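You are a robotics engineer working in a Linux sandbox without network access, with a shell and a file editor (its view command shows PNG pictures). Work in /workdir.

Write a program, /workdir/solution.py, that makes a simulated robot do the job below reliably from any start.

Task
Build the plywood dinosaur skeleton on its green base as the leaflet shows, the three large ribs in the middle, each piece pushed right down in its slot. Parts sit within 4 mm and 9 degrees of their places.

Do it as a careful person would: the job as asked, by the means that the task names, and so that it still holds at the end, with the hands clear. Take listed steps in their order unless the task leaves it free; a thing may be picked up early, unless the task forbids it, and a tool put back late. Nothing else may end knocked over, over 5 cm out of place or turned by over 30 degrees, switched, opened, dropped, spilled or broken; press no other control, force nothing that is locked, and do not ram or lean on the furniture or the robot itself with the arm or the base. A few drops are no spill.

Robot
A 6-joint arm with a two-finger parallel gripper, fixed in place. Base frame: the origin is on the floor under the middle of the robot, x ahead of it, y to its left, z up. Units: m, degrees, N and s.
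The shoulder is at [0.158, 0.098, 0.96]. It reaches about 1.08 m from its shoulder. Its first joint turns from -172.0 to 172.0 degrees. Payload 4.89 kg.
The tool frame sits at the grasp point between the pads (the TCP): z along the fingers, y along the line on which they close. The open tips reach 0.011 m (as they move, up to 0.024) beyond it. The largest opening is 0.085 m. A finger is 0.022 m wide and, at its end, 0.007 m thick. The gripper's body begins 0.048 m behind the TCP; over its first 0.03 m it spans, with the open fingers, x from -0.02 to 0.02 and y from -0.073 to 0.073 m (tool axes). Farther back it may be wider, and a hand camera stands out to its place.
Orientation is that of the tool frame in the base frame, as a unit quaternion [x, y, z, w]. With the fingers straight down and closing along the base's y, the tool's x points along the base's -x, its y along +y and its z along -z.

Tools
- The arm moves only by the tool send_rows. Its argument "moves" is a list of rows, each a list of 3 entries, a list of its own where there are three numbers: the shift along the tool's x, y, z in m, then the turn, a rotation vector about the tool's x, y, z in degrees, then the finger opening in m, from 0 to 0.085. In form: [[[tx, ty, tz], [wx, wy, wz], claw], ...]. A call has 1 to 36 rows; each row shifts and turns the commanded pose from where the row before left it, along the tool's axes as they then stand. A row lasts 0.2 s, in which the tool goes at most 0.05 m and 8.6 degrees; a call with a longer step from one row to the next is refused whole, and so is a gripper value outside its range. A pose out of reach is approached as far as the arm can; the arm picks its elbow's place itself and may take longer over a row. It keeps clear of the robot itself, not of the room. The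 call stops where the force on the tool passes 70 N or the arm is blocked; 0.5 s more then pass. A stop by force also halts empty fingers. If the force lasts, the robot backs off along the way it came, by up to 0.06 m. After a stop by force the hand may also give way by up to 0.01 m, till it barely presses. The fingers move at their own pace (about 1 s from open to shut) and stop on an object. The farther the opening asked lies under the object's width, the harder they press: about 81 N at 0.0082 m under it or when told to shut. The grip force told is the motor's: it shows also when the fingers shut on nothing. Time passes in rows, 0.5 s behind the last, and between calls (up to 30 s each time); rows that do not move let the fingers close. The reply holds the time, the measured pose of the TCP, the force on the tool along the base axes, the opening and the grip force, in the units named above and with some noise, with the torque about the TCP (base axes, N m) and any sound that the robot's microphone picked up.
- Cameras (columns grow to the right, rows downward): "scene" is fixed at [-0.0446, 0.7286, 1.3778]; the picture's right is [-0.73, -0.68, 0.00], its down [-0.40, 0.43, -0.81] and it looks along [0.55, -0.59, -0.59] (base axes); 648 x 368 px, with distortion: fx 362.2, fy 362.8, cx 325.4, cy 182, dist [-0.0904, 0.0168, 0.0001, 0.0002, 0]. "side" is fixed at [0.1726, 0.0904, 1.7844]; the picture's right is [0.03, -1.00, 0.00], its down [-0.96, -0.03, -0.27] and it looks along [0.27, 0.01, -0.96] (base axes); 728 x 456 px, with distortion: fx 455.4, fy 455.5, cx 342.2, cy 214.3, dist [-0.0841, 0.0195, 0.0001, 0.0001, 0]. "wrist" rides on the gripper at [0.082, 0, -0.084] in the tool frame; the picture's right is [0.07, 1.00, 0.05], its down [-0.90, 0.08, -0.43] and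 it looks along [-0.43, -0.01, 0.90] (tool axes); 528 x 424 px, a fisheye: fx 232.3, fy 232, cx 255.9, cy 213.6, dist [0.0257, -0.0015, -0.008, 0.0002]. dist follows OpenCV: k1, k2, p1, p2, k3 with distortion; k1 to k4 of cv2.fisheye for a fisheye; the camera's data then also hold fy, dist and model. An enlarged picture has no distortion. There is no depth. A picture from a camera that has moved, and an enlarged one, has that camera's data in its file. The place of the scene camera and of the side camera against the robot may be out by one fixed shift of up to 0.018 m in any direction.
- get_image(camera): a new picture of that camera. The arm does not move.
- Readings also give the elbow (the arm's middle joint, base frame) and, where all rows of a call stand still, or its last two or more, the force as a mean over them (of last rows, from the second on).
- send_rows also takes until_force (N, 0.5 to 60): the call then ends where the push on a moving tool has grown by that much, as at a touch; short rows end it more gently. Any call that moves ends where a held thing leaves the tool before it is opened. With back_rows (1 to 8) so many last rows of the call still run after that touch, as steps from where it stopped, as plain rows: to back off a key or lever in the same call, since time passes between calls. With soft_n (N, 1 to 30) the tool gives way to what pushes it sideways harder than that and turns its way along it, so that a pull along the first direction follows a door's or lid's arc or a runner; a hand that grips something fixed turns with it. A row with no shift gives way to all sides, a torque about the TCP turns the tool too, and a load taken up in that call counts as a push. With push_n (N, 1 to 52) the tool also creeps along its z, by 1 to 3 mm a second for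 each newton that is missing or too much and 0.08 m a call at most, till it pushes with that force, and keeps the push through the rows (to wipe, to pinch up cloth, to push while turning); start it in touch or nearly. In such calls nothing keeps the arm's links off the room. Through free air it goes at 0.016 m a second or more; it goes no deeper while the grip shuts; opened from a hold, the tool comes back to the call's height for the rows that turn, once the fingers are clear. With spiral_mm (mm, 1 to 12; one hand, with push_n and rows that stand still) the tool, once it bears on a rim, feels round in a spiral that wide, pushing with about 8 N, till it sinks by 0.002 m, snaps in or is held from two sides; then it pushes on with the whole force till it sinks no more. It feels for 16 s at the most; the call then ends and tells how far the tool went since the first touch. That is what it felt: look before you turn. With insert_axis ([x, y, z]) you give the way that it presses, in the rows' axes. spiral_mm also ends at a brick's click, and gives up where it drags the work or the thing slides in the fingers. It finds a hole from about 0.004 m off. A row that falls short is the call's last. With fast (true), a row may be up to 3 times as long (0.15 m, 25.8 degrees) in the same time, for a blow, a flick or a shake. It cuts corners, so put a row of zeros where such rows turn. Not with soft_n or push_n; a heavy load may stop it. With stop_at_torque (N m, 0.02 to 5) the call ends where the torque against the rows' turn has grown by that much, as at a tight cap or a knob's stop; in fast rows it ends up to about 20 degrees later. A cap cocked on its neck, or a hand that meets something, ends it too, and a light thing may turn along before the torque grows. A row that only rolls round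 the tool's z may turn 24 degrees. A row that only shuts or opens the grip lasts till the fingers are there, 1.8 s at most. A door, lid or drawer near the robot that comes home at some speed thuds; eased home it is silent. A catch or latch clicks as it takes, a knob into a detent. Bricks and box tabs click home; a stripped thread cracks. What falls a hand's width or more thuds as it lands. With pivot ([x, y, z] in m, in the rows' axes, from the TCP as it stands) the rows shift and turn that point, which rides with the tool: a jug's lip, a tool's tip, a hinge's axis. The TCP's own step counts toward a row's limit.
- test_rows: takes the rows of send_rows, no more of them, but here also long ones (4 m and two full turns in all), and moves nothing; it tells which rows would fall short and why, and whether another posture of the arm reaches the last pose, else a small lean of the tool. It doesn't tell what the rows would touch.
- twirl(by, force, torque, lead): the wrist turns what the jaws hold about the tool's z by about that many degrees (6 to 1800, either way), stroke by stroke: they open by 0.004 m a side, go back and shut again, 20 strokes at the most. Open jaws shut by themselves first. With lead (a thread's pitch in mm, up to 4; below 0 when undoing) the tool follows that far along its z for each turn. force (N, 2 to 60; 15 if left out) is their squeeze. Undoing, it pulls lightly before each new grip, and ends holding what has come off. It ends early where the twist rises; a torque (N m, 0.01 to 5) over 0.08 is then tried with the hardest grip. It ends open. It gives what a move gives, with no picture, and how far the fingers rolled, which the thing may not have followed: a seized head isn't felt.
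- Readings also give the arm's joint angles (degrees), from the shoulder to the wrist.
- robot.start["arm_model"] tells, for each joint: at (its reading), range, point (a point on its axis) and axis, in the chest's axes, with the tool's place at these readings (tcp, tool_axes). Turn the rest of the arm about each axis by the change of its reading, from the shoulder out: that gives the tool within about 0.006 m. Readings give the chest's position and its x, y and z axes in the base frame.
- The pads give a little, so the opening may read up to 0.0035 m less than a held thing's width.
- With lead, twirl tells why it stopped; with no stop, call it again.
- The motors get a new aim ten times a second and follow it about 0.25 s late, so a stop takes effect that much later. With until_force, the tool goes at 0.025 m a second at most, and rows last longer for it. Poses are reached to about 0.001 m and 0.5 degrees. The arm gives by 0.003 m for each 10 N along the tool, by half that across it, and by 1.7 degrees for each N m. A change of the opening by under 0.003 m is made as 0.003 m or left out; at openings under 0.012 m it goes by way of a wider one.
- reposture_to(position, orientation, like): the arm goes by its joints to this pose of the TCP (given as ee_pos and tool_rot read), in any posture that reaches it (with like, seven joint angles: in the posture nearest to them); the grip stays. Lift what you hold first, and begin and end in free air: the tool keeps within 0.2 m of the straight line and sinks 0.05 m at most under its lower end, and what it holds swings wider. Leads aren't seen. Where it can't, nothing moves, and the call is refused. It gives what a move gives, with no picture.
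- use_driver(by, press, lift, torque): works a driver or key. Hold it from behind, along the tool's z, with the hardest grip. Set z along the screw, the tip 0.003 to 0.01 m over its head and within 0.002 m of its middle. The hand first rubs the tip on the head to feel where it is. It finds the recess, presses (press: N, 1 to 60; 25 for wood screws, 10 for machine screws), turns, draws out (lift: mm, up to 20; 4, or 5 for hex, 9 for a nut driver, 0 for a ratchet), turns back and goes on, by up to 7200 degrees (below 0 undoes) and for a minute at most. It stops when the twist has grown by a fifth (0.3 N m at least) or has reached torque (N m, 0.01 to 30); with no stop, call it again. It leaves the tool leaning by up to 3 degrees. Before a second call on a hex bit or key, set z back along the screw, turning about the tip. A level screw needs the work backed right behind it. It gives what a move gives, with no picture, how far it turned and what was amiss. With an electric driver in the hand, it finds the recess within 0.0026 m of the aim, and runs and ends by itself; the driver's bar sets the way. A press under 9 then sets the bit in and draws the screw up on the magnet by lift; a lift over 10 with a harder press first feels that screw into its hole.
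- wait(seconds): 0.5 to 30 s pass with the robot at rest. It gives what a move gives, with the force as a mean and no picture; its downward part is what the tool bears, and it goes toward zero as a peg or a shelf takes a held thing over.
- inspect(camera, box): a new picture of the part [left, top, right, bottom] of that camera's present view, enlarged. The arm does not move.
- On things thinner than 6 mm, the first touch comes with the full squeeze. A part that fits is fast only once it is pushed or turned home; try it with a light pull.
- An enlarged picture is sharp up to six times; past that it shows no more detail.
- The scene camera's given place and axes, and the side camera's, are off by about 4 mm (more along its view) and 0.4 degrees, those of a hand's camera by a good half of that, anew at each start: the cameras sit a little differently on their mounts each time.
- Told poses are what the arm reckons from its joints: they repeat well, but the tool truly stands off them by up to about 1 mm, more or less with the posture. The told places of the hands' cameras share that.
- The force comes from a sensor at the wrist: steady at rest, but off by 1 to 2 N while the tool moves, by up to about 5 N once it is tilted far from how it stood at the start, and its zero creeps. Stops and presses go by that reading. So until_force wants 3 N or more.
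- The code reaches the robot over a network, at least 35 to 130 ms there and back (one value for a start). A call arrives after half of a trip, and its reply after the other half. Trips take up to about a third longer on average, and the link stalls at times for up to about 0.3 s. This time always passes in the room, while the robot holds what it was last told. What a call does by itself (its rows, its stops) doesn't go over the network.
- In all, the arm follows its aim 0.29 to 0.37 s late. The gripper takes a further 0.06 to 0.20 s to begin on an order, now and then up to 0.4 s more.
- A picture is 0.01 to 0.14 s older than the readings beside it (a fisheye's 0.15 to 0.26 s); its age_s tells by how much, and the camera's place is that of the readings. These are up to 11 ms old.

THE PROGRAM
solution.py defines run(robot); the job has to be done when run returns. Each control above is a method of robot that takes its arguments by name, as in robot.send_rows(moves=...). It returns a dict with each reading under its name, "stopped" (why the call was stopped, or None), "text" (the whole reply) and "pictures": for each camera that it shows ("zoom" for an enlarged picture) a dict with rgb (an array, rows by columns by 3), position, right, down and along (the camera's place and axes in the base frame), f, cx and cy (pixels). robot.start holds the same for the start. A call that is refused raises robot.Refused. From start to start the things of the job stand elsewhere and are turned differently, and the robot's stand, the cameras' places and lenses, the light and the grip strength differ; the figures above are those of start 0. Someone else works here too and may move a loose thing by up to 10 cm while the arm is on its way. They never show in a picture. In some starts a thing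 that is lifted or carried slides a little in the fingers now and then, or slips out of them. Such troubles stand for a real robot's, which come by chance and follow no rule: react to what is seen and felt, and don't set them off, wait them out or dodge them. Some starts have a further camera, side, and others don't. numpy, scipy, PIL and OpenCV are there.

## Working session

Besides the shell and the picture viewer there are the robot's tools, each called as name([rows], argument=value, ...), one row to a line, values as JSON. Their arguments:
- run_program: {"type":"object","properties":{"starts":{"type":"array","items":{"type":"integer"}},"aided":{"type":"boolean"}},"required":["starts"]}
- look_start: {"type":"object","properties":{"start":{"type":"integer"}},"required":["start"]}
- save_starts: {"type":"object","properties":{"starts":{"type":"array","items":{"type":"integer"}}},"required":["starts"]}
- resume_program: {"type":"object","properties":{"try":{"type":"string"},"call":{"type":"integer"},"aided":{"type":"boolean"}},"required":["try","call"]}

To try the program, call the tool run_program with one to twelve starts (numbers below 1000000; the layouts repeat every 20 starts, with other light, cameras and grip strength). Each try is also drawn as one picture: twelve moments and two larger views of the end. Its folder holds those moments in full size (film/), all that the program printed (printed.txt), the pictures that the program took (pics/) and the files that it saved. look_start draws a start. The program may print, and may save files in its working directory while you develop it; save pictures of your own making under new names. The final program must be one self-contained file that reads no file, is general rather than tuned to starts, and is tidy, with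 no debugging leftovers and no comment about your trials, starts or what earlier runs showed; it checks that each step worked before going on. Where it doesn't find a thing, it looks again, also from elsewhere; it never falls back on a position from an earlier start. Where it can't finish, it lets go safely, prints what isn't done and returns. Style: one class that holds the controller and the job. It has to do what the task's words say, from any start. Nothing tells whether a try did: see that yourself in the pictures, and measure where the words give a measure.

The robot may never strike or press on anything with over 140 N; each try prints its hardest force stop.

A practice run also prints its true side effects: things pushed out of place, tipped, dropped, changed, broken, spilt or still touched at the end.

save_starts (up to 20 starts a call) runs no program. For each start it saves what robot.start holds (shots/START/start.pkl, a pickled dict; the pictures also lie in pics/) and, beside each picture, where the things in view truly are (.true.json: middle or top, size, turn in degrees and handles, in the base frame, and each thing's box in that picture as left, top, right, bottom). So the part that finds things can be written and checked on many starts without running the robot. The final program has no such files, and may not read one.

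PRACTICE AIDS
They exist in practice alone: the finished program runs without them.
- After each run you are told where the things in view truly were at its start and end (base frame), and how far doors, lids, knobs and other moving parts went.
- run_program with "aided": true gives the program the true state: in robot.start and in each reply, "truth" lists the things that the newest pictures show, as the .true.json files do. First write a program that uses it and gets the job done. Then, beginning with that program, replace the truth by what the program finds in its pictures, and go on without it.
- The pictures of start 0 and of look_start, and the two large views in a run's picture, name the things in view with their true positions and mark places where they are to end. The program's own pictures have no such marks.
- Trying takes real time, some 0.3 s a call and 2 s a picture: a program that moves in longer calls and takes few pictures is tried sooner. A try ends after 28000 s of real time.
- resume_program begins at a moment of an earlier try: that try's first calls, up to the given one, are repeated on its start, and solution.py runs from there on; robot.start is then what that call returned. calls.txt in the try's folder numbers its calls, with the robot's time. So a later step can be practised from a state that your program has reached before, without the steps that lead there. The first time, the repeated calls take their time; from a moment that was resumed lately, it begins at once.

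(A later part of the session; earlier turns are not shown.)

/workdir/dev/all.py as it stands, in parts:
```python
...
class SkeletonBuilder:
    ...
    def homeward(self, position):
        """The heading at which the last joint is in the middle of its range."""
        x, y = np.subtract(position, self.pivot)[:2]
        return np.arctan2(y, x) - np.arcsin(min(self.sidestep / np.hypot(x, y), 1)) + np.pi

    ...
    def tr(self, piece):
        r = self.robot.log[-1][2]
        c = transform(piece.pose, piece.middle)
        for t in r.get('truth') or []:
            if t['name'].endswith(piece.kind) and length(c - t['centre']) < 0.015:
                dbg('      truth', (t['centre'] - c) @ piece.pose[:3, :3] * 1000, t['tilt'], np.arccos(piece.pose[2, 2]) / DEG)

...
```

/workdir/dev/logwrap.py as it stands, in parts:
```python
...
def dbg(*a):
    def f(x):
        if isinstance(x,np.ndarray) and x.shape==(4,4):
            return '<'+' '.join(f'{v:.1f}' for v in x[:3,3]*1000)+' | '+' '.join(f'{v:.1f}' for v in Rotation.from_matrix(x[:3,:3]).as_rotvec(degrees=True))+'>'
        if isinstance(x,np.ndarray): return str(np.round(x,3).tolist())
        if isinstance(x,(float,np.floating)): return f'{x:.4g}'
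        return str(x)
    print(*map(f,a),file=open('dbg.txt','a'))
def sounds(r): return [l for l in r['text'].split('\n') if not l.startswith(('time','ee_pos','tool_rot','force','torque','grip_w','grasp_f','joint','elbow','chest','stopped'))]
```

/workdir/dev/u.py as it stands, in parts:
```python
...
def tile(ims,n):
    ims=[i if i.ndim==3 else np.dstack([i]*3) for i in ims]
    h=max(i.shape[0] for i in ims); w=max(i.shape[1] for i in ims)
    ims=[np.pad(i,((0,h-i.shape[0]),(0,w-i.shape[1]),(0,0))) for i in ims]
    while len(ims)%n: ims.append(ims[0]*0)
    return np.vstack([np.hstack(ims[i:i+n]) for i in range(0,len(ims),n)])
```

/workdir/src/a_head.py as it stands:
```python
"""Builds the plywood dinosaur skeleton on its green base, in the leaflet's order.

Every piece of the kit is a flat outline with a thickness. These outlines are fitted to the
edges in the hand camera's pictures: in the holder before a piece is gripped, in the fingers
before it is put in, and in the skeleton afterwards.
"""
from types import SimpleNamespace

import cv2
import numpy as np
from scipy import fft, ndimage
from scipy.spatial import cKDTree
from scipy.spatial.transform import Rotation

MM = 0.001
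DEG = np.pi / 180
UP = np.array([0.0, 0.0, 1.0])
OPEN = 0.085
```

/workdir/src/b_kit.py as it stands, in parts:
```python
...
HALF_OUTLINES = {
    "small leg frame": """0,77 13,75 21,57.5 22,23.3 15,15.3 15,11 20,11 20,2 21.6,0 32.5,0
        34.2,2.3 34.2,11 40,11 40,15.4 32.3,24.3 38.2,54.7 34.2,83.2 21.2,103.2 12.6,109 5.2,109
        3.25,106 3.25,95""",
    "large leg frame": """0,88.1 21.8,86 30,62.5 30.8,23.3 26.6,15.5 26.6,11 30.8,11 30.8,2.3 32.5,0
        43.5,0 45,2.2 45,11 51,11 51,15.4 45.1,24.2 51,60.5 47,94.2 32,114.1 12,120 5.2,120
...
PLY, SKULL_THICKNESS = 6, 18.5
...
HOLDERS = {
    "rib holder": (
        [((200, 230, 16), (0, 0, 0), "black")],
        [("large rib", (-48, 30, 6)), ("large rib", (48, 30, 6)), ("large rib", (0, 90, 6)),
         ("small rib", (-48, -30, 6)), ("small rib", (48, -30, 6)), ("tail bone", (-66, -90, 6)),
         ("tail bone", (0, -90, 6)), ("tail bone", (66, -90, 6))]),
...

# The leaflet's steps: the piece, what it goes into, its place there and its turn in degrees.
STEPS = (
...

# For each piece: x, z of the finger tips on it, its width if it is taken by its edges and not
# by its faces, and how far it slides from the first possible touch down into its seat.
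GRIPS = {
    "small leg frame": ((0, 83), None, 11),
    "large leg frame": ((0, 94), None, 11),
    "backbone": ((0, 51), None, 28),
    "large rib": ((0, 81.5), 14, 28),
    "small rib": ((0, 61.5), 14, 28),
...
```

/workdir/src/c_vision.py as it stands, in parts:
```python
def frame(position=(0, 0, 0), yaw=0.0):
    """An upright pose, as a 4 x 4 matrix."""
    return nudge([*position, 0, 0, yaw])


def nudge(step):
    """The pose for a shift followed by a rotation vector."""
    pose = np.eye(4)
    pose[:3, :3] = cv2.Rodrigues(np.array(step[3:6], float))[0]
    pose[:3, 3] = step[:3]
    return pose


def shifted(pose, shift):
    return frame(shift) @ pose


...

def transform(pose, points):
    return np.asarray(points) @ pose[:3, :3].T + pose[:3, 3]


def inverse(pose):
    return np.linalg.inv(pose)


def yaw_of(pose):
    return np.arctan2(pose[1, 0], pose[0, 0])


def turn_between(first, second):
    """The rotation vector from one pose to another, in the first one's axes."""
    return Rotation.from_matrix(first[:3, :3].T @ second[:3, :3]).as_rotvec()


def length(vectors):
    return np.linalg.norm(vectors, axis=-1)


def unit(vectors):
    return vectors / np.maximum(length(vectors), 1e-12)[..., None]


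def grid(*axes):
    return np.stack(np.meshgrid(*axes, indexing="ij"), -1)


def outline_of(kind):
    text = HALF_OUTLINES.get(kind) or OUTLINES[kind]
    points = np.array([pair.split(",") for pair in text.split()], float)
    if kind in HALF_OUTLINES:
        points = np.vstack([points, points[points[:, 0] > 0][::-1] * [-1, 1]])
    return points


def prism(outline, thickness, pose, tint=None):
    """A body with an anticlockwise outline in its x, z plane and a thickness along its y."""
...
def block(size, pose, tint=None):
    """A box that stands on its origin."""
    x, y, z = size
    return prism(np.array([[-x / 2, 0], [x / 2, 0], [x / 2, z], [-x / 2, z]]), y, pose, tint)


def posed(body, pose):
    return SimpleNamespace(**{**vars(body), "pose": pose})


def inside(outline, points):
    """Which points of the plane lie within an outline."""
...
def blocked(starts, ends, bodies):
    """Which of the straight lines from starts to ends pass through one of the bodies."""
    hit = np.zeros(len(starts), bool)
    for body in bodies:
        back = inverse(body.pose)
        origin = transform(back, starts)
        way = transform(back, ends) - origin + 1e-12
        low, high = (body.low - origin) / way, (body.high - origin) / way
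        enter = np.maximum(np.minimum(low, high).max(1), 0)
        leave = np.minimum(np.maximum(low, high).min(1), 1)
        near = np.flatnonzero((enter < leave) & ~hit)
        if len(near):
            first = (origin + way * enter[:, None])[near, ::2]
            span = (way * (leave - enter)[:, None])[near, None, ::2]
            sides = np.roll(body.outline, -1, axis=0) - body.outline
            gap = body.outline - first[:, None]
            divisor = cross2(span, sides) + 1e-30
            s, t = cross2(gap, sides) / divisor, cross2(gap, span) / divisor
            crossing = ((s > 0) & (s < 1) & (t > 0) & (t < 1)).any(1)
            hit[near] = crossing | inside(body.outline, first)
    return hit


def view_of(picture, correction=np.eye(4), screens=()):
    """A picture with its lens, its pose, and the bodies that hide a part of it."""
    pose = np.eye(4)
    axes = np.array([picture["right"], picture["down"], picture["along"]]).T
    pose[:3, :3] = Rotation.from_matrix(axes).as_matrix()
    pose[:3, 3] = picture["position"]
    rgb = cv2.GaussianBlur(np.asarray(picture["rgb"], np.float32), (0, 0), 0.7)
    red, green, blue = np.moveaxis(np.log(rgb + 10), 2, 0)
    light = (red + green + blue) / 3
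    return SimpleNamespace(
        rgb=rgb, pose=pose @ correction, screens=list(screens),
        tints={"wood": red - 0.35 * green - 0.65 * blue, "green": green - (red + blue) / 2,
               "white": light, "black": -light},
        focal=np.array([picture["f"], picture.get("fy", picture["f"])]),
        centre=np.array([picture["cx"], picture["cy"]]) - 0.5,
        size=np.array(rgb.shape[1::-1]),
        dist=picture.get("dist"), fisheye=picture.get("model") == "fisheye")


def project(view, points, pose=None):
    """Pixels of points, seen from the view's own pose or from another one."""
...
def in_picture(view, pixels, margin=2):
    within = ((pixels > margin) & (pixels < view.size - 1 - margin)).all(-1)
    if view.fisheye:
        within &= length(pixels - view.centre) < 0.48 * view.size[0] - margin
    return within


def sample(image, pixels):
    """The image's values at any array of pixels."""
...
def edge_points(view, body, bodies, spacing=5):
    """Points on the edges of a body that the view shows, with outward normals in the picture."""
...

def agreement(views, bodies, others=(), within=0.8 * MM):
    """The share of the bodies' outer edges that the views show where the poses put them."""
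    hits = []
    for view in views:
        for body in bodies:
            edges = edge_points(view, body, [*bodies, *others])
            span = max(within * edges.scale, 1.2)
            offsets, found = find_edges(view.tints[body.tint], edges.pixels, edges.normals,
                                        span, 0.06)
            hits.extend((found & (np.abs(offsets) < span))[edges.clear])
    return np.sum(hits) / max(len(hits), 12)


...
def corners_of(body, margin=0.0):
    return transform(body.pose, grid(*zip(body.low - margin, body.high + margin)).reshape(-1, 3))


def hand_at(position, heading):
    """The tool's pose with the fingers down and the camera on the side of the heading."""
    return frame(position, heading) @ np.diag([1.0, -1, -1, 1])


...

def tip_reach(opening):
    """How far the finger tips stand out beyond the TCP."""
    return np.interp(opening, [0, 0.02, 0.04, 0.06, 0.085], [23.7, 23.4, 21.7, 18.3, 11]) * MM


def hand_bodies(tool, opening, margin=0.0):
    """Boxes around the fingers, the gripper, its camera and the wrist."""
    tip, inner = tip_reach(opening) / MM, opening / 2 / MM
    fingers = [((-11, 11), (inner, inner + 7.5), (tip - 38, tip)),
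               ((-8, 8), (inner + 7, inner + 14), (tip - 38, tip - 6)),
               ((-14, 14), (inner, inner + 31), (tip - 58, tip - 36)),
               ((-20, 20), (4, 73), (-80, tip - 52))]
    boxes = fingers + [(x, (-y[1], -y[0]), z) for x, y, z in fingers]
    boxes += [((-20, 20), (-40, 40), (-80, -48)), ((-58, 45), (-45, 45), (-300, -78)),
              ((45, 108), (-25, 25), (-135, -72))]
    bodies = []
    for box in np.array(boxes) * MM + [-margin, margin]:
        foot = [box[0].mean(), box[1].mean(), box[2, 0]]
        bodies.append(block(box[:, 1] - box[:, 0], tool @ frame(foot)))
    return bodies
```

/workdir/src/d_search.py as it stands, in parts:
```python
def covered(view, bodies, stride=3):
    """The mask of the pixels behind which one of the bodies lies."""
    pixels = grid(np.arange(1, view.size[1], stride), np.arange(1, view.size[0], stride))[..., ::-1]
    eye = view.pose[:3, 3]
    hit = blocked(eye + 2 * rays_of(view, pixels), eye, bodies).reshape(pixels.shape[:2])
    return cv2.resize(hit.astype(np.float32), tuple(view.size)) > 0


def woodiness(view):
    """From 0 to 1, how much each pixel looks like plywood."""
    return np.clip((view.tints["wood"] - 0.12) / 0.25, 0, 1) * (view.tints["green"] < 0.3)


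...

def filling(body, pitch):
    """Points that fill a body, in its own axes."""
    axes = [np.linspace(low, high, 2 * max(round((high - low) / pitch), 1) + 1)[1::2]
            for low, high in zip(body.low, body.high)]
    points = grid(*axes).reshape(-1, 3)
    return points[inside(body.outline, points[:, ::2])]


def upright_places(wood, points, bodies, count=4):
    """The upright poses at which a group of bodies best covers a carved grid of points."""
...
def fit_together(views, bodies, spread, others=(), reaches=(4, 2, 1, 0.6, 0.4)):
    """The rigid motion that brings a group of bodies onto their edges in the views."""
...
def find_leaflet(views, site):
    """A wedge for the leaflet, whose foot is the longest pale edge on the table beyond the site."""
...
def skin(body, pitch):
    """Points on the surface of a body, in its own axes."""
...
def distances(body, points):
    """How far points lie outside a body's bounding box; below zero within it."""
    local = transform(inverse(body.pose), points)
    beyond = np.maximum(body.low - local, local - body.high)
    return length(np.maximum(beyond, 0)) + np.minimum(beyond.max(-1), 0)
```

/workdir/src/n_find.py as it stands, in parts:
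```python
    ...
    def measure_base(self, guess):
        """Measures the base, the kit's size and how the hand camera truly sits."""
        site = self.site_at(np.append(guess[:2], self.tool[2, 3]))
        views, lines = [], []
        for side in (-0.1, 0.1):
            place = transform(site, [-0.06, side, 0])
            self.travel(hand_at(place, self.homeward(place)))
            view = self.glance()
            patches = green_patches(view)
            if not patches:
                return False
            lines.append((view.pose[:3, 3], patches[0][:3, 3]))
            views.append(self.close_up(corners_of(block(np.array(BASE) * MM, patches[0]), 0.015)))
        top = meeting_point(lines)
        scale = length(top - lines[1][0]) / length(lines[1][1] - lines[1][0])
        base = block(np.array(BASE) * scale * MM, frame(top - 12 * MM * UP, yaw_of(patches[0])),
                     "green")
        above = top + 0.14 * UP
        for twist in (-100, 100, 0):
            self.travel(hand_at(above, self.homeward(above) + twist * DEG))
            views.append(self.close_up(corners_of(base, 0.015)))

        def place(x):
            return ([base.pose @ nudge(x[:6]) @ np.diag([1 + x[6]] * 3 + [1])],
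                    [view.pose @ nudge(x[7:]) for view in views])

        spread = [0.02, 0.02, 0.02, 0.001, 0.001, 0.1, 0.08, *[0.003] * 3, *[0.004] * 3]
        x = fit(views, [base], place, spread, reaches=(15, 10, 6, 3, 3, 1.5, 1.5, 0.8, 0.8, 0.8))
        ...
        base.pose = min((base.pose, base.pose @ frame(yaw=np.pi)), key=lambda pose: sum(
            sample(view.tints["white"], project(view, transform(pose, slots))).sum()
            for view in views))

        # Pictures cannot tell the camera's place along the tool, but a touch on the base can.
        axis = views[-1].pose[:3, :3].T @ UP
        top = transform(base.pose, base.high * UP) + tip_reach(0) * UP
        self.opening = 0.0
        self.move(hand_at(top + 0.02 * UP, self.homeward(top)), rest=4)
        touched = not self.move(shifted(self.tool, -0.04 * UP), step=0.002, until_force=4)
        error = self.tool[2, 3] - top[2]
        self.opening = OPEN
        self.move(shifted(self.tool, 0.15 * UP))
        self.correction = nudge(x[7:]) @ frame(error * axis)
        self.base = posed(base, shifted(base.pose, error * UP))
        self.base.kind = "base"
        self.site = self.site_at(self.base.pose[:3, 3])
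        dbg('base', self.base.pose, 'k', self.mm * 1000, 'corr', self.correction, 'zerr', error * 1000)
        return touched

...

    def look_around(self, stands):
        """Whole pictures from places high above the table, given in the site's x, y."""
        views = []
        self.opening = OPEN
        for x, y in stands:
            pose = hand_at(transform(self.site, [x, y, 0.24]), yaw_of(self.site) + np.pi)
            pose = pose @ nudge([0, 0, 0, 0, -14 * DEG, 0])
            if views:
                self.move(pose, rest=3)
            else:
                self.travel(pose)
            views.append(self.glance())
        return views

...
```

View /workdir/dev/a.png

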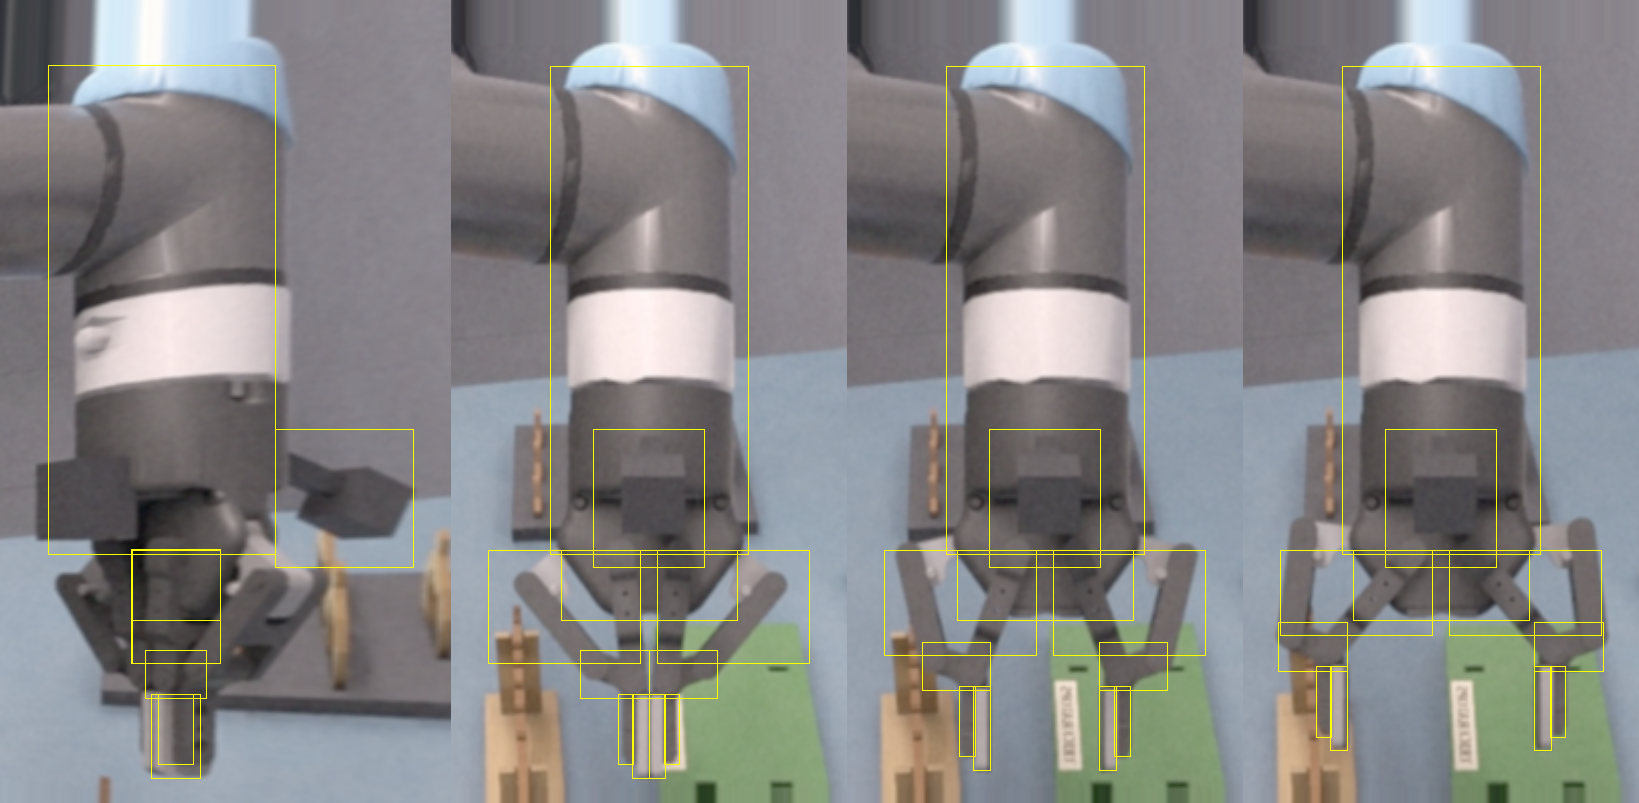

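```bash
cd /workdir && cp -r src dev/src_v1 && python3 - <<'E'
s=open('src/b_kit.py').read()
a=s.index("# The leaflet's steps"); b=s.index("# For each piece: x, z")
s=s[:a]+'''# The leaflet's steps: the piece, its x and z on the base, and its turn in degrees.
STEPS = (
    ("small leg frame", 66, 5, 90),
    ("large leg frame", -66, 5, 90),
    ("backbone", 0, 52, 0),
    ("large rib", 22, 50, 90),
    ("large rib", 0, 53, 90),
    ("large rib", -22, 54, 90),
    ("small rib", 44, 65, 90),
    ("small rib", -44, 73, 90),
    ("tail bone", -94, 87, 90),
    ("tail bone", -118, 76, 90),
    ("tail bone", -142, 64, 90),
    ("neck frill", 92, 78, 90),
    ("skull", 149, 84, 0),
    ("horn piece", 140, 109, 90),
)

'''+s[b:]
open('src/b_kit.py','w').write(s)

s=open('src/c_vision.py').read()
s=s.replace('''def transform(pose, points):
    return np.asarray(points) @ pose[:3, :3].T + pose[:3, 3]
''','''def transform(pose, points):
    return np.asarray(points) @ pose[:3, :3].T + pose[:3, 3]


def transform_each(poses, points):
    return points @ poses[:, :3, :3].transpose(0, 2, 1) + poses[:, None, :3, 3]


def nudges(point, steps):
    """A pose for each of many steps, all turning about the given point."""
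    poses = np.tile(np.eye(4), (len(steps), 1, 1))
    poses[:, :3, :3] = Rotation.from_rotvec(steps[:, 3:]).as_matrix()
    poses[:, :3, 3] = steps[:, :3] + point - poses[:, :3, :3] @ point
    return poses


def axes_at(position, x, z):
    pose = frame(position)
    pose[:3, :3] = np.array([x, np.cross(z, x), z]).T
    return pose
''')
s=s.replace('''def view_of(picture, correction=np.eye(4), screens=()):
    """A picture with its lens, its pose, and the bodies that hide a part of it."""''','''def view_of(picture, correction=np.eye(4), screens=(), paper=0.0):
    """A picture with its lens, its pose, the bodies that hide a part of it, and its tints."""''')
s=s.replace('''    light = (red + green + blue) / 3
''','''    light = (red + green + blue) / 3
    warmth = red - 0.35 * green - 0.65 * blue - paper
''').replace('''        tints={"wood": red - 0.35 * green - 0.65 * blue, "green": green - (red + blue) / 2,
               "white": light, "black": -light},''','''        tints={"wood": warmth, "green": green - (red + blue) / 2, "white": light,
               "black": warmth - light},''')
s=s.replace('''def agreement(views, bodies, others=(), within=0.8 * MM):
    """The share of the bodies' outer edges that the views show where the poses put them."""''','''def agreement(views, bodies, others=(), doubt=10):
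    """The share of the bodies' outer edges that the views show where the poses put them.

    It tends to a half where there are fewer edge points to check than doubt.
    """''').replace('max(within * edges.scale, 1.2)','max(0.8 * MM * edges.scale, 1.2)').replace('np.sum(hits) / max(len(hits), 12)','(np.sum(hits) + doubt / 2) / (len(hits) + doubt)')
a=s.index('def hand_at('); b=s.index('def tip_reach(')
s=s[:a]+'''def middle_of(body):
    return transform(body.pose, body.middle)


'''+s[b:]
a=s.index('def hand_bodies(')
s=s[:a]+'''def boxes_at(pose, spans, margin=0.0):
    """Boxes that are given by their spans in mm along the axes of a pose."""
    return [SimpleNamespace(pose=pose, low=box[:, 0], high=box[:, 1], outline=None)
            for box in np.array(spans) * MM + [-margin, margin]]


def hand_boxes(tool, opening, margin=0.0):
    """Boxes around the fingers, the gripper and, last, its camera."""
    tip, inner = tip_reach(opening) / MM, opening / 2 / MM
    finger = [((-11, 11), (inner, inner + 7.5), (tip - 38, tip)),
              ((-8, 8), (inner + 7, inner + 14), (tip - 38, tip - 6)),
              ((-14, 14), (inner, inner + 31), (tip - 58, tip - 36)),
              ((-20, 20), (4, min(inner + 62, 73)), (-95, tip - 52))]
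    other_finger = [(x, (-y[1], -y[0]), z) for x, y, z in finger]
    body = [((-20, 20), (-40, 40), (-80, -48)), ((-42, 42), (-44, 44), (-310, -76)),
            ((-60, -40), (-25, 25), (-125, -78)), ((42, 110), (-20, 20), (-130, -74))]
    return boxes_at(tool, finger + other_finger + body, margin)
'''
s=s.replace('''        if len(near):
            first''','''        if body.outline is None:
            hit[near] = True
        elif len(near):
            first''')
open('src/c_vision.py','w').write(s)

s=open('src/d_search.py').read()
a=s.index('def woodiness('); b=s.index('def filling(')
s=s[:a]+'''def paper_tint(views):
    """The warmth of the brightest pixels that are not washed out, which show the leaflet."""
    light, warmth = (np.concatenate([view.tints[tint][view.rgb.max(-1) < 248] for view in views])
                     for tint in ("white", "wood"))
    return np.median(warmth[light > np.percentile(light, 98)])


def likeness(view, tint):
    """From 0 to 1, how much each pixel looks like plywood or like the green base."""
    green = np.clip((view.tints["green"] - 0.2) / 0.1, 0, 1)
    if tint == "green":
        return green
    return np.clip((view.tints["wood"] - 0.03) / 0.12, 0, 1) * (1 - green)


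def carve(views, masks, points):
    """For each point, how well the masks of all views that see it agree that it is filled."""
    doubt, count = np.zeros(points.shape[:-1], np.float32), 0
    for view, mask in zip(views, masks):
        pixels = project(view, points)
        values = sample(np.where(covered(view, view.screens), np.nan, mask), pixels)
        seen = in_picture(view, pixels, 6) & ~np.isnan(values)
        doubt += np.where(seen, 1 - values, 0)
        count = count + seen
    return np.exp(-6 * doubt / np.maximum(count, 1)) * (count >= 2)


'''+s[b:]
s+='''

def best_upright(views, group, marks, solid, points, others):
    """The best pose of a group as drawn, sought by its marks in a carved grid, and its merit."""
    def placed(bodies, pose):
        return [posed(body, pose @ body.drawn) for body in bodies]

    results = []
    for found in upright_places(solid, points, placed(marks, np.eye(4))):
        near = sorted(views, key=lambda view: length((view.pose - found)[:2, 3]))[:5]
        for pose in (found, found @ frame(yaw=np.pi)):
            pose = fit_together(near, placed(group, pose), (5, 5, 0.1, 0.01, 0.01, 3), others,
                                (9, 6, 3, 1.5)) @ pose
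            merit = agreement(near, placed(group, pose), others, doubt=100)
            results.append((merit, pose))
        if max(merit for merit, _ in results) > 0.8:
            break
    dbg('   upright', group[0].kind, np.array([r[0] for r in results]))
    return max(results, key=lambda result: result[0])


def evidence(view, bodies):
    """For each pixel: 1 for wood that the bodies do not explain, -1 for no wood, else 0."""
    def near(bodies):
        return ndimage.binary_dilation(covered(view, bodies), iterations=2)

    wood = likeness(view, "wood")
    news = (~near([body for body in bodies if body.tint == "wood"])
            * (1 - 0.5 * near([body for body in bodies if body.tint == "white"])))
    return np.float32((wood - 1 + wood * news) * ~near(view.screens))


def stray_wood(views, bodies, centre):
    """Clouds of points, in wood that is none of the bodies, around a point on the table."""
    span = np.arange(-0.26, 0.26, 4 * MM)
    points = centre + grid(span, span, np.arange(3, 190, 4) * MM)
    masks = [evidence(view, bodies) for view in views]
    solid = carve(views, [cv2.dilate(np.minimum(mask + 1, 1), None) for mask in masks], points) > 0.5
    news = sum(sample(mask, project(view, points[solid])) for view, mask in zip(views, masks))
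    solid[solid] = (news > 0.4 * len(views)) & ~blocked(points[solid], points[solid], bodies)
    labels, count = ndimage.label(ndimage.binary_dilation(solid, iterations=2))
    clouds = [points[solid][labels[solid] == label + 1] for label in range(count)]
    return sorted((cloud for cloud in clouds if len(cloud) > 20),
                  key=lambda cloud: length(cloud - centre)[:].min() / 0.05
                  - np.log(min(len(cloud), 200)))


def best_pose(views, piece, cloud, others):
    """The best pose of a piece that lies in any way within a cloud of points, and its merit."""
    masks = [cv2.GaussianBlur(evidence(view, others), (0, 0), 2) for view in views]
    random = np.random.default_rng(0)
    points = random.permutation(filling(piece, 2 * MM))[:220]
    middle = points.mean(0)
    levers = np.sqrt(points.var(0).sum() - points.var(0))

    def merits(poses):
        total, world = 0, transform_each(poses, points)
        for view, mask in zip(views, masks):
            facing = np.abs(poses[:, :3, 1] @ unit(cloud.mean(0) - view.pose[:3, 3]))
            pixels = project(view, world)
            total += (sample(mask, pixels) * in_picture(view, pixels)).mean(1) * (facing + 0.35)
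        return total

    turns = Rotation.from_quat(random.normal(size=(4000, 4))).as_rotvec()
    places = (random.choice(cloud, len(turns)) + 2 * cloud.mean(0)) / 3
    poses = np.vstack([[piece.pose], nudges(middle, np.hstack([places - middle, turns]))])
    scores = merits(poses)
    for count, rounds, stride in ((1000, 5, 7), (300, 14, 4), (100, 30, 2), (40, 40, 1)):
        order = np.argsort(-scores)[:count]
        poses, scores = poses[order], scores[order]
        for _ in range(rounds):
            steps = random.normal(0, stride * MM, (count, 6)) / [1, 1, 1, *levers]
            trials = poses @ nudges(middle, steps * (random.random((count, 6)) < 0.6))
            trial_scores = merits(trials)
            better = trial_scores > scores
            poses[better], scores[better] = trials[better], trial_scores[better]

    results, tried = [], []
    for pose in poses[np.argsort(-scores)]:
        world = transform(pose, points)
        if len(tried) < 6 and all(tree.query(world)[0].max() > 6 * MM for tree in tried):
            tried.append(cKDTree(transform(pose, filling(piece, 2 * MM))))
            pose = fit_together(views, [posed(piece, pose)], (5, 5, 5, 8, 8, 8), others,
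                                (5, 3, 2, 1, 0.8, 0.5)) @ pose
            results.append((agreement(views, [posed(piece, pose)], others, doubt=60), pose))
    dbg('   poses', piece.kind, scores.max(), np.array([r[0] for r in results]))
    return max(results, key=lambda result: result[0])


def slide_between_pads(view, piece, tool, pad):
    """The pose of a held piece after the slide between the pads that best suits its edges."""
    edges = edge_points(view, piece, [piece], spacing=3)
    lever = length(corners_of(piece) - pad).max()
    down = unit(UP @ tool[:3, :3] * [-1, 0, -1])
    slides = grid(np.arange(-1.5, 11, 0.5), [-0.6, 0, 0.6], np.arange(-12, 13)).reshape(-1, 3)
    turns = slides[:, 2] * 0.6 * MM / lever
    steps = np.hstack([slides[:, :2] @ [down, np.cross(down, [0, 1, 0])] * MM,
                       turns[:, None] * [0, 1, 0]])
    poses = tool @ nudges(transform(inverse(tool), pad), steps) @ inverse(tool) @ piece.pose
    pixels = project(view, transform_each(poses, edges.local))
    image = np.log(view.rgb + 10)
    rise = sample(image, pixels + 1.2 * edges.normals) - sample(image, pixels - 1.2 * edges.normals)
    telling = (pixels * edges.normals).sum(-1).std(0) > 0.4 * MM * edges.scale
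    merit = np.tanh(length(rise) / 0.15)[:, telling].sum(1) / (telling.sum() + 10)
    return poses[np.argmax(merit - np.abs(slides) @ [0.004, 0.04, 0.008])]
'''
open('src/d_search.py','w').write(s)
E
cat > src/e_grips.py <<'E'


def grip_on(point, across, width, along, pad):
    """A grip that puts a point of a piece at pad: so far beside and behind the tips' middle."""
    pose = axes_at(point, np.cross(across, along), along)
    return SimpleNamespace(pose=pose @ frame([-pad[0], 0, pad[1] - tip_reach(width)]),
                           point=point, width=width, opening=min(width + 9 * MM, OPEN))


def usual_grips(piece, mm):
    """The two grips from above on a piece."""
    (x, z), span, _ = GRIPS[piece.kind]
    across, width = (np.eye(3)[0], span * mm) if span else (np.eye(3)[1], piece.thickness)
    return [grip_on(np.array([x, 0, z + 8]) * mm, side * across, width, -UP, (0, 8 * mm))
            for side in (1, -1)]


def pinches(piece):
    """Where two fingers can hold a piece: middle, direction, width, and how askew the sides are."""
    flat = np.unique(filling(piece, 9 * MM)[:, ::2], axis=0)
    for offset in np.array([[1, 1], [1, -1], [-1, 1], [-1, -1]]) * 2.5 * MM:
        flat = flat[inside(piece.outline, flat + offset)]
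    found = [(np.insert(point, 1, 0), np.eye(3)[1], piece.thickness, 0.0) for point in flat]

    corners = np.insert(piece.outline, 1, 0, axis=1)
    rim = [(point, unit(np.cross([0, 1, 0], b - a)))
           for a, b in zip(corners, np.roll(corners, -1, axis=0))
           for point in np.linspace(a, b, int(length(b - a) / MM) + 1)[4:-4]]
    points, normals = np.array(rim).transpose(1, 0, 2)
    a, b = np.triu_indices(len(points), 1)
    chords, across = points[b] - points[a], unit(normals[b] - normals[a])
    widths = (chords * across).sum(1)
    askew = np.arcsin(np.minimum(length(normals[a] + normals[b]) / 2, 1))
    good = np.flatnonzero((length(np.cross(chords, across)) < 0.6 * MM) & (askew < 11 * DEG)
                          & (widths > 5 * MM) & (widths < OPEN - 6 * MM))
    taken = []
    for i in good[np.argsort(askew[good])]:
        ends = points[[a[i], b[i]]]
        if all(length(ends - other).max() > 4.5 * MM for other in taken):
            taken.append(ends)
            found.append((ends.mean(0), across[i], widths[i], askew[i]))
    return found


def other_grips(piece):
    """All grips on a piece as it lies for which the hand leans little enough, with their flaws."""
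    grips = []
    centre = filling(piece, 3 * MM).mean(0)
    down = -UP @ piece.pose[:3, :3]
    for point, across, width, askew in pinches(piece):
        first = UP if across[1] else np.eye(3)[1]
        for angle in np.arange(0, 360, 15 if across[1] else 9) * DEG:
            along = first * np.cos(angle) + np.cross(across, first) * np.sin(angle)
            if along @ down < np.cos(MOST_LEAN):
                continue
            for side in (1, -1):
                lower = np.sign(np.cross(side * across, along) @ down)
                for rank, (x, z) in enumerate(((0, 9), (6, 5), (0, 2.5), (9, 2))):
                    grip = grip_on(point, side * across, width, along, (lower * x * MM, z * MM))
                    grip.flaw = rank + askew / (3 * DEG) + length(point - centre) / 0.03
                    grips.append(grip)
    return grips


def in_the_way(points, boxes, *shifts):
    """Which points the boxes meet as they go through a row of shifts."""
    hit = np.zeros(len(points), bool)
    for shift in shifts:
        hit |= blocked(points, points - shift, boxes)
        points = points - shift
    return hit
E
sed -i 's/^OPEN = 0.085/&\nMOST_LEAN = 57 * DEG/' src/a_head.py
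cat > src/m_control.py <<'E'


class SkeletonBuilder:
    """The arm's controller and the job."""

    def __init__(self, robot):
        self.robot = robot
        self.reading = robot.start
        self.aim = self.tool
        self.opening = OPEN
        model = robot.start["arm_model"]
        joints = np.array(model["point"])
        self.pivot = joints[0] + robot.start["chest position"]
        self.sidestep = (joints[5] - joints[0]) @ model["axis"][1]
        self.hand_length = (model["tcp"] - joints[5]) @ model["axis"][6]
        self.lens = view_of(robot.start["pictures"]["wrist"])
        self.mount = inverse(self.tool) @ self.lens.pose
        self.correction = np.eye(4)
        self.paper = 0.0
        self.mm = MM
        self.site = self.table = self.base = self.leaflet = None
        self.kit = []
        self.held = self.in_hand = None

    # The arm

    @property
    def tool(self):
        """The tool's measured pose."""
        pose = frame(self.reading["ee_pos"])
        pose[:3, :3] = Rotation.from_quat(self.reading["tool_rot"]).as_matrix()
        return pose

    def wrist(self, position, along):
        """The wrist's pose for a tool that points along a direction. Its x leads to the forearm."""
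        centre = position - self.hand_length * along
        x, y, _ = centre - self.pivot
        swing = np.arctan2(y, x) - np.arcsin(min(self.sidestep / np.hypot(x, y), 1))
        hinge = np.array([-np.sin(swing), np.cos(swing), 0])
        inward = unit(np.cross(hinge, along))
        return axes_at(centre, inward, np.cross(inward, hinge))

    def hand(self, position, twist=0.0, along=-UP):
        """The tool's pose with the last joint turned from the middle of its range by twist."""
        return axes_at(position, self.wrist(position, along)[:3, 0], along) @ frame(yaw=-twist)

    def twist(self, pose):
        return yaw_of(inverse(pose) @ self.hand(pose[:3, 3], along=pose[:3, 2]))

    def arm_boxes(self, pose, opening, margin=0.0):
        spans = [((-45, 150), (-45, 55), (-50, 50)), ((50, 150), (-180, 0), (-50, 50))]
        return (hand_boxes(pose, opening, margin)
                + boxes_at(self.wrist(pose[:3, 3], pose[:3, 2]), spans, margin))

    def rows_through(self, poses, step=0.04, turn_step=8 * DEG):
        """Rows that lead through the poses in straight lines."""
        rows, here = [], self.aim
        for pose in poses:
            shift, turn = pose[:3, 3] - here[:3, 3], turn_between(here, pose)
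            count = int(max(length(shift) / step, length(turn) / turn_step)) + 1
            for done in range(count):
                axes = here[:3, :3] @ cv2.Rodrigues(turn * done / count)[0]
                rows.append([(shift @ axes / count).tolist(), (turn / count / DEG).tolist(),
                             float(self.opening)])
            here = pose
        return rows

    def move(self, *poses, step=0.04, rest=0, **options):
        """Moves through the poses, then rests for some rows. Tells whether it went all the way."""
        rows = self.rows_through(poses + poses[-1:] * rest, step)
        for first in range(0, len(rows), 36):
            self.reading = self.robot.send_rows(moves=rows[first:first + 36], **options)
            arrived = not self.reading["stopped"] and "out of reach" not in self.reading["text"]
            if not arrived:
                break
        if not arrived and not options: dbg('SHORT', self.reading['stopped'], sounds(self.reading), poses[-1], self.tool)

        # The next rows start from the commanded pose, which lies close to the measured one.
        tool = self.tool
        goal = poses[-1] if arrived else tool
        self.aim = (shifted(tool, np.clip((goal - tool)[:3, 3], -0.5 * MM, 0.5 * MM))
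                    @ nudge([0, 0, 0, *np.clip(turn_between(tool, goal), -0.004, 0.004)]))
        if self.held and ("left the tool" in self.reading["text"]
                          or self.reading["grip_width"] < PLY * self.mm / 3):
            dbg('SLIPPED', self.held.kind, len(self.robot.log), tool)
            self.held.pose, self.held = tool @ self.in_hand, None
            return False
        return arrived

    def set_opening(self, opening):
        self.opening = opening
        self.move(self.aim, rest=1)

    # Room to move

    def bodies(self, *without):
        """All that is known to stand on the table."""
        known = [self.leaflet] + [body for body in self.kit if body.known]
        return [body for body in known if not any(body is other for other in (None, *without))]

    def obstacles(self, *without):
        """Points on these bodies. Those of slabs lie a little low, as finger tips may skim them."""
        return np.vstack([np.zeros((0, 3))] + [
            transform(body.pose, body.skin) - 2 * MM * UP * (len(body.outline) == 4)
            for body in self.bodies(*without)])

    def is_roomy(self, pose, points, margin):
        """Whether the arm and what it holds keep a margin from the points."""
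        boxes = self.arm_boxes(pose, max(self.reading["grip_width"], self.opening))
        if self.held:
            boxes.append(posed(self.held, pose @ self.in_hand))
        lowest = min(corners_of(box)[:, 2].min() for box in boxes)
        points = points[points[:, 2] > lowest - margin]
        return all(distances(box, points).min(initial=1) > margin for box in boxes)

    def raised(self, pose):
        """A pose above the given one at which the hand and its load are over the whole kit."""
        boxes = hand_boxes(pose, self.opening)
        if self.held:
            boxes.append(posed(self.held, pose @ self.in_hand))
        lowest = min(corners_of(box)[:, 2].min() for box in boxes)
        top = max((corners_of(body)[:, 2].max() for body in self.bodies(self.leaflet)), default=0)
        top = max(top, self.site[2, 3] + 126 * self.mm)
        pose, points = shifted(pose, max(top + 0.018 - lowest, 0) * UP), self.obstacles()
        while not self.is_roomy(pose, points, 0.015):
            pose = shifted(pose, 0.01 * UP)
        return pose

    def crossing(self, start, goal, height, count):
        """Poses on the way from a start to a goal, no lower than a height."""
        ends = [[*pose[:2, 3], max(pose[2, 3], height), *pose[:3, 2], self.twist(pose)]
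                for pose in (start, goal)]
        return [self.hand(x[:3], x[6], unit(x[3:6])) for x in np.linspace(*ends, count)]

    def travel(self, goal):
        """Goes up, across above all that stands on the table, and down to a pose."""
        height, points = goal[2, 3], self.obstacles()
        while not all(self.is_roomy(pose, points, 0.012)
                      for pose in self.crossing(self.aim, goal, height, 16)):
            height += 0.01
        return self.move(*self.crossing(self.aim, goal, height, 5), goal, rest=2)

    def can_reach(self, pose):
        """Whether the arm gets to a pose from above."""
        above = shifted(pose, 0.12 * UP)
        way = [*self.crossing(self.aim, above, 0, 5), pose]
        rows = self.rows_through(way, 0.2, 40 * DEG)
        return "fall short" not in self.robot.test_rows(moves=rows)["text"]

    # Looking

    def wrist_view(self, picture):
        hand = hand_boxes(self.tool, self.reading["grip_width"], 1 * MM)
        return view_of(picture, self.correction, hand[:-1], self.paper)

    def past_load(self, view):
        """The view with the held piece among the things that hide a part of it."""
        load = [posed(self.held, self.tool @ self.in_hand)] if self.held else []
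        return SimpleNamespace(**{**vars(view), "screens": view.screens + load})

    def glance(self):
        """The hand camera's whole picture."""
        picture = self.robot.get_image(camera="wrist")["pictures"]["wrist"]
        return self.past_load(self.wrist_view(picture))

    def close_up(self, points):
        """An enlarged picture of these points from the hand camera."""
        size = self.lens.size
        pixels = project(self.lens, points, self.tool @ self.mount @ self.correction)
        middle = np.clip((pixels.min(0) + pixels.max(0)) / 2, 40, size - 40)
        half = np.maximum(np.ptp(pixels, axis=0) / 2, size / 12)
        box = [int(v) for v in (*np.maximum(middle - half, 0), *np.minimum(middle + half, size))]
        return self.wrist_view(self.robot.inspect(camera="wrist", box=box)["pictures"]["zoom"])

    def sight(self, piece, margin):
        """A close-up of an upright piece that shows its face."""
        poses = [self.raised(axes_at(middle_of(piece), side * unit(piece.pose[:3, 1] * [1, 1, 0]),
                                     -UP)) for side in (1, -1)]
        self.travel(min(poses, key=lambda pose: abs(self.twist(pose))))
        return self.close_up(corners_of(piece, margin))

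    def circle(self, point, look):
        """Views of a point from three sides."""
        views = []
        twists = np.array([-120, 0, 120]) * DEG
        for twist in twists[::-1] if self.twist(self.aim) > 0 else twists:
            self.travel(self.raised(self.hand(point, twist) @ frame([0.04, 0, 0])))
            views.append(look())
        return views

E
python3 - <<'E'
s=open('/workdir/src/n_find.py').read()
s=s.replace('self.travel(hand_at(place, self.homeward(place)))','self.travel(self.hand(place))').replace('self.travel(hand_at(above, self.homeward(above) + twist * DEG))','self.travel(self.hand(above, twist * DEG))').replace('hand_at(top + 0.02 * UP, self.homeward(top))','self.hand(top + 0.02 * UP)')
s=s.replace('''        self.move(shifted(self.tool, 0.15 * UP))''','''        self.move(shifted(self.aim, 0.15 * UP))''').replace('shifted(self.tool, -0.04 * UP)','shifted(self.aim, -0.04 * UP)')
s=s.replace('''        self.base.kind = "base"
''','')
a=s.index('    def look_around(')
s=s[:a]+'''    def draw_kit(self):
        """Draws the kit to size, each holder standing at the table's height over the origin."""
        def add(body, kind, group):
            vars(body).update(kind=kind, group=group, drawn=body.pose, known=False)
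            self.kit.append(body)

        floor = frame(self.site[2, 3] * UP)
        self.table = block((4, 4, 0.1), shifted(floor, -0.1 * UP))
        add(self.base, "base", "skeleton")
        self.base.drawn, self.base.known = floor, True
        for name, (boxes, pieces) in HOLDERS.items():
            for size, place, tint in boxes:
                pose = shifted(floor, np.array(place) * self.mm)
                add(block(np.array(size) * self.mm, pose, tint), name, name)
            for kind, place in pieces:
                pose = shifted(floor, np.array(place) * self.mm)
                thickness = SKULL_THICKNESS if kind == "skull" else PLY
                add(prism(outline_of(kind) * self.mm, thickness * self.mm, pose, "wood"), kind, name)

    def members(self, name):
        return [body for body in self.kit if body.group == name]

    def overview(self, offset):
        """Whole pictures of the table from its near side and from its far side."""
        views = []
        row = np.linspace(-0.42, 0.42, 5) + offset
        for x, twist, sides in ((0.03, 150, row), (-0.11, 0, row[::-1])):
            for y in sides:
                place = transform(self.site, [x, y, 0.24])
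                self.travel(self.raised(self.hand(place, twist * DEG)))
                views.append(self.glance())
        change = paper_tint(views)
        self.paper += change
        for view in views:
            view.tints["wood"] -= change
        return views

    def survey(self, names, offset=0.0):
        """Looks over the whole table for groups that stand as they are drawn."""
        views = self.overview(offset)
        self.leaflet = find_leaflet(views, self.site) or self.leaflet
        dbg('leaflet', self.leaflet.thickness, middle_of(self.leaflet), self.leaflet.pose, 'paper', self.paper)
        for body in self.kit:
            body.known &= body.group not in names
        tint = "green" if "skeleton" in names else "wood"
        heights = np.arange(20, 95, 10) if tint == "wood" else np.array([15])
        points = transform(self.site, grid(np.arange(-130, 120) * 3 * MM,
                                           np.arange(-225, 225) * 3 * MM, heights * self.mm))
        solid = carve(views, [cv2.dilate(likeness(view, tint), None) for view in views], points)
        for name in names:
            group, others = self.members(name), self.bodies()
            filled = solid > 0.05
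            for body in self.bodies(self.leaflet):
                solid[filled] *= distances(body, points[filled]) > 8 * MM
            marks = [body for body in group if body.tint == tint]
            merit, pose = best_upright(views, group, marks, solid, points, others)
            dbg(name, merit, pose)
            if merit > 0.55:
                for body in group:
                    body.pose, body.known = pose @ body.drawn, True

    def align(self, views, bodies, spread, least, reaches=(4, 2, 1, 0.6, 0.4)):
        """Moves bodies, as one, onto their edges if the views agree well enough with that."""
        others = self.bodies(*bodies)
        motion = fit_together(views, bodies, spread, others, reaches)
        moved = [posed(body, motion @ body.pose) for body in bodies]
        dbg('   fit', bodies[0].kind, len(bodies), agreement(views, moved, others), inverse(bodies[0].pose) @ moved[0].pose)
        if agreement(views, moved, others) < least:
            return False
        for body in bodies:
            body.pose = motion @ body.pose
        return True

    def search(self, piece):
        """Finds a piece that may lie in any way, beginning where it last was."""
        piece.known = False
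        self.opening = OPEN
        last = np.append(middle_of(piece)[:2], self.site[2, 3])
        centres = list(transform(self.site, [[0, y, 0] for y in (-0.35, 0, 0.35)]))
        centres.sort(key=lambda centre: length(centre - last))
        for centre in ([last] if piece.group == "loose" else []) + centres:
            views = self.circle(centre, self.glance)
            for cloud in stray_wood(views, self.bodies(), centre)[:3]:
                dbg('   cloud', len(cloud), cloud.mean(0))
                reach = length(piece.high - piece.low) / 2 + 0.015
                box = cloud.mean(0) + np.vstack([np.eye(3), -np.eye(3)]) * reach
                views = self.circle(cloud.mean(0), lambda: self.close_up(box))
                merit, pose = best_pose(views, piece, cloud, self.bodies())
                if merit > 0.66:
                    piece.pose, piece.known, piece.group = pose, True, "loose"
                    dbg('FOUND', piece.kind, merit, pose); tr(self, piece)
                    return
        raise RuntimeError(f"the {piece.kind} was not found")

    def locate(self, piece):
        """Makes sure where a piece is, and looks for it if it is not where it was."""
        if piece.group != "loose":
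            for offset in (0.05, -0.08, None):
                if piece.known:
                    view = self.sight(piece, 0.04)
                    if (self.align([view], self.members(piece.group), ON_TABLE, 0.5)
                            and self.align([view], [piece], (1, 1, 0.2, 1, 1, 1), 0.65, (1, 0.6))):
                        tr(self, piece)
                        return
                if offset:
                    dbg('MOVED', piece.group)
                    self.survey([piece.group], offset)
        self.search(piece)

'''
open('/workdir/src/n_find.py','w').write(s)
E
cat >> src/a_head.py <<'E'
# How far a fit may move what stands on the table: mm along x, y, z, then degrees about them.
ON_TABLE = (2, 2, 0.1, 0.02, 0.02, 1)

E
cat > src/p_job.py <<'E'
    # Choosing a grip

    def seats(self, kind, x, z, turn):
        """The places of a piece in the skeleton: two if it may face either way."""
        # Beyond the legs, a deeper push would only lever the backbone out of them.
        push = 4 * MM if abs(x) < 70 else 1.5 * MM
        return [SimpleNamespace(host=self.base, depth=GRIPS[kind][2] * self.mm, push=push,
                                local=frame(np.array([x, 0, z]) * self.mm, (turn + flip) * DEG))
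                for flip in ((0, 180) if kind in HALF_OUTLINES else (0,))]

    def free_places(self, piece, roll):
        """Places for a piece on the bare table among the kit, standing or rolled onto a face."""
        points = self.obstacles(piece)
        feet = points[points[:, 2] < self.site[2, 3] + 0.01, :2]
        hull = cv2.convexHull(np.float32(feet))[:, 0]
        spots = grid(*(np.arange(low, high, 0.02) for low, high in zip(hull.min(0), hull.max(0))))
        spots = spots.reshape(-1, 2)[inside(hull, spots.reshape(-1, 2))]
        crowd = cKDTree(points[:, :2])
        chosen = []
        for spot in spots[np.argsort(-crowd.query(spots)[0])]:
            if len(chosen) < 16 and all(length(spot - other) > 0.035 for other in chosen):
                chosen.append(spot)
        lying = nudge([0, 0, 0, roll, 0, 0]) @ frame(-piece.middle)
        lying = shifted(lying, (self.site[2, 3] - transform(lying, piece.skin)[:, 2].min()) * UP)
        for spot in chosen:
            for yaw in np.arange(0, 360, 20) * DEG:
                pose = frame([*spot, 0], yaw) @ lying
                shadow = transform(pose, piece.skin[::7])[:, :2]
                if crowd.query(shadow)[0].min() > 0.012 and inside(hull, shadow).mean() > 0.7:
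                    yield SimpleNamespace(host=self.table, local=inverse(self.table.pose) @ pose,
                                          depth=0.0, push=8 * MM)

    def has_room(self, piece, pose, grip, points):
        """Whether the hand can get to and from a grip on a piece that stands at this pose."""
        tool = pose @ grip.pose
        if -tool[2, 2] < np.cos(MOST_LEAN) or abs(self.twist(tool)) > 166 * DEG:
            return False
        corners = np.vstack([corners_of(box) for box in self.arm_boxes(tool, grip.width)])
        slabs = [self.table] + [body for body in self.bodies() if len(body.outline) == 4]
        if any(distances(slab, corners).min() < -0.6 * MM for slab in slabs):
            return False
        own, back = transform(pose, piece.skin), -0.03 * tool[:3, 2]
        spread = self.arm_boxes(tool, grip.opening, 1.2 * MM)
        shut = hand_boxes(tool, grip.width + 2.5 * MM)
        points = points[length(points - tool[:3, 3]) < 0.42]
        return not (in_the_way(own, shut, back).any()
                    or in_the_way(own, spread, back, UP).any()
                    or in_the_way(points, spread + shut[:1] + shut[4:5], UP).any()
                    or in_the_way(points, spread, back, UP).any())

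    def first_fit(self, piece, grips, places):
        """The first place that the piece can be brought to, with the best grip for that."""
        points, verdicts = self.obstacles(piece), {}
        alongs = np.array([grip.pose[:3, 2] for grip in grips])
        flaws = np.array([grip.flaw for grip in grips])

        def works(pose, grip):
            tool = pose @ grip.pose
            return (self.has_room(piece, pose, grip, points)
                    and (tool[2, 2] < -0.99 or self.can_reach(tool)))

        for place in places:
            pose = place.host.pose @ place.local
            leans = np.arccos(np.clip(-alongs @ np.array([piece.pose[2, :3], pose[2, :3]]).T, -1, 1))
            costs = flaws + ((leans / (25 * DEG)) ** 2).sum(1)
            for index in np.argsort(costs):
                if leans[index].max() < MOST_LEAN and verdicts.get(index, True):
                    if index not in verdicts:
                        verdicts[index] = works(piece.pose, grips[index])
                    if verdicts[index] and works(pose, grips[index]):
                        yield grips[index], place
                        break

    def plan(self, piece, seats):
        """A grip and where it takes the piece: to its seat, or else to where it lies better."""
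        return None

E
```

```text
(no output)
```

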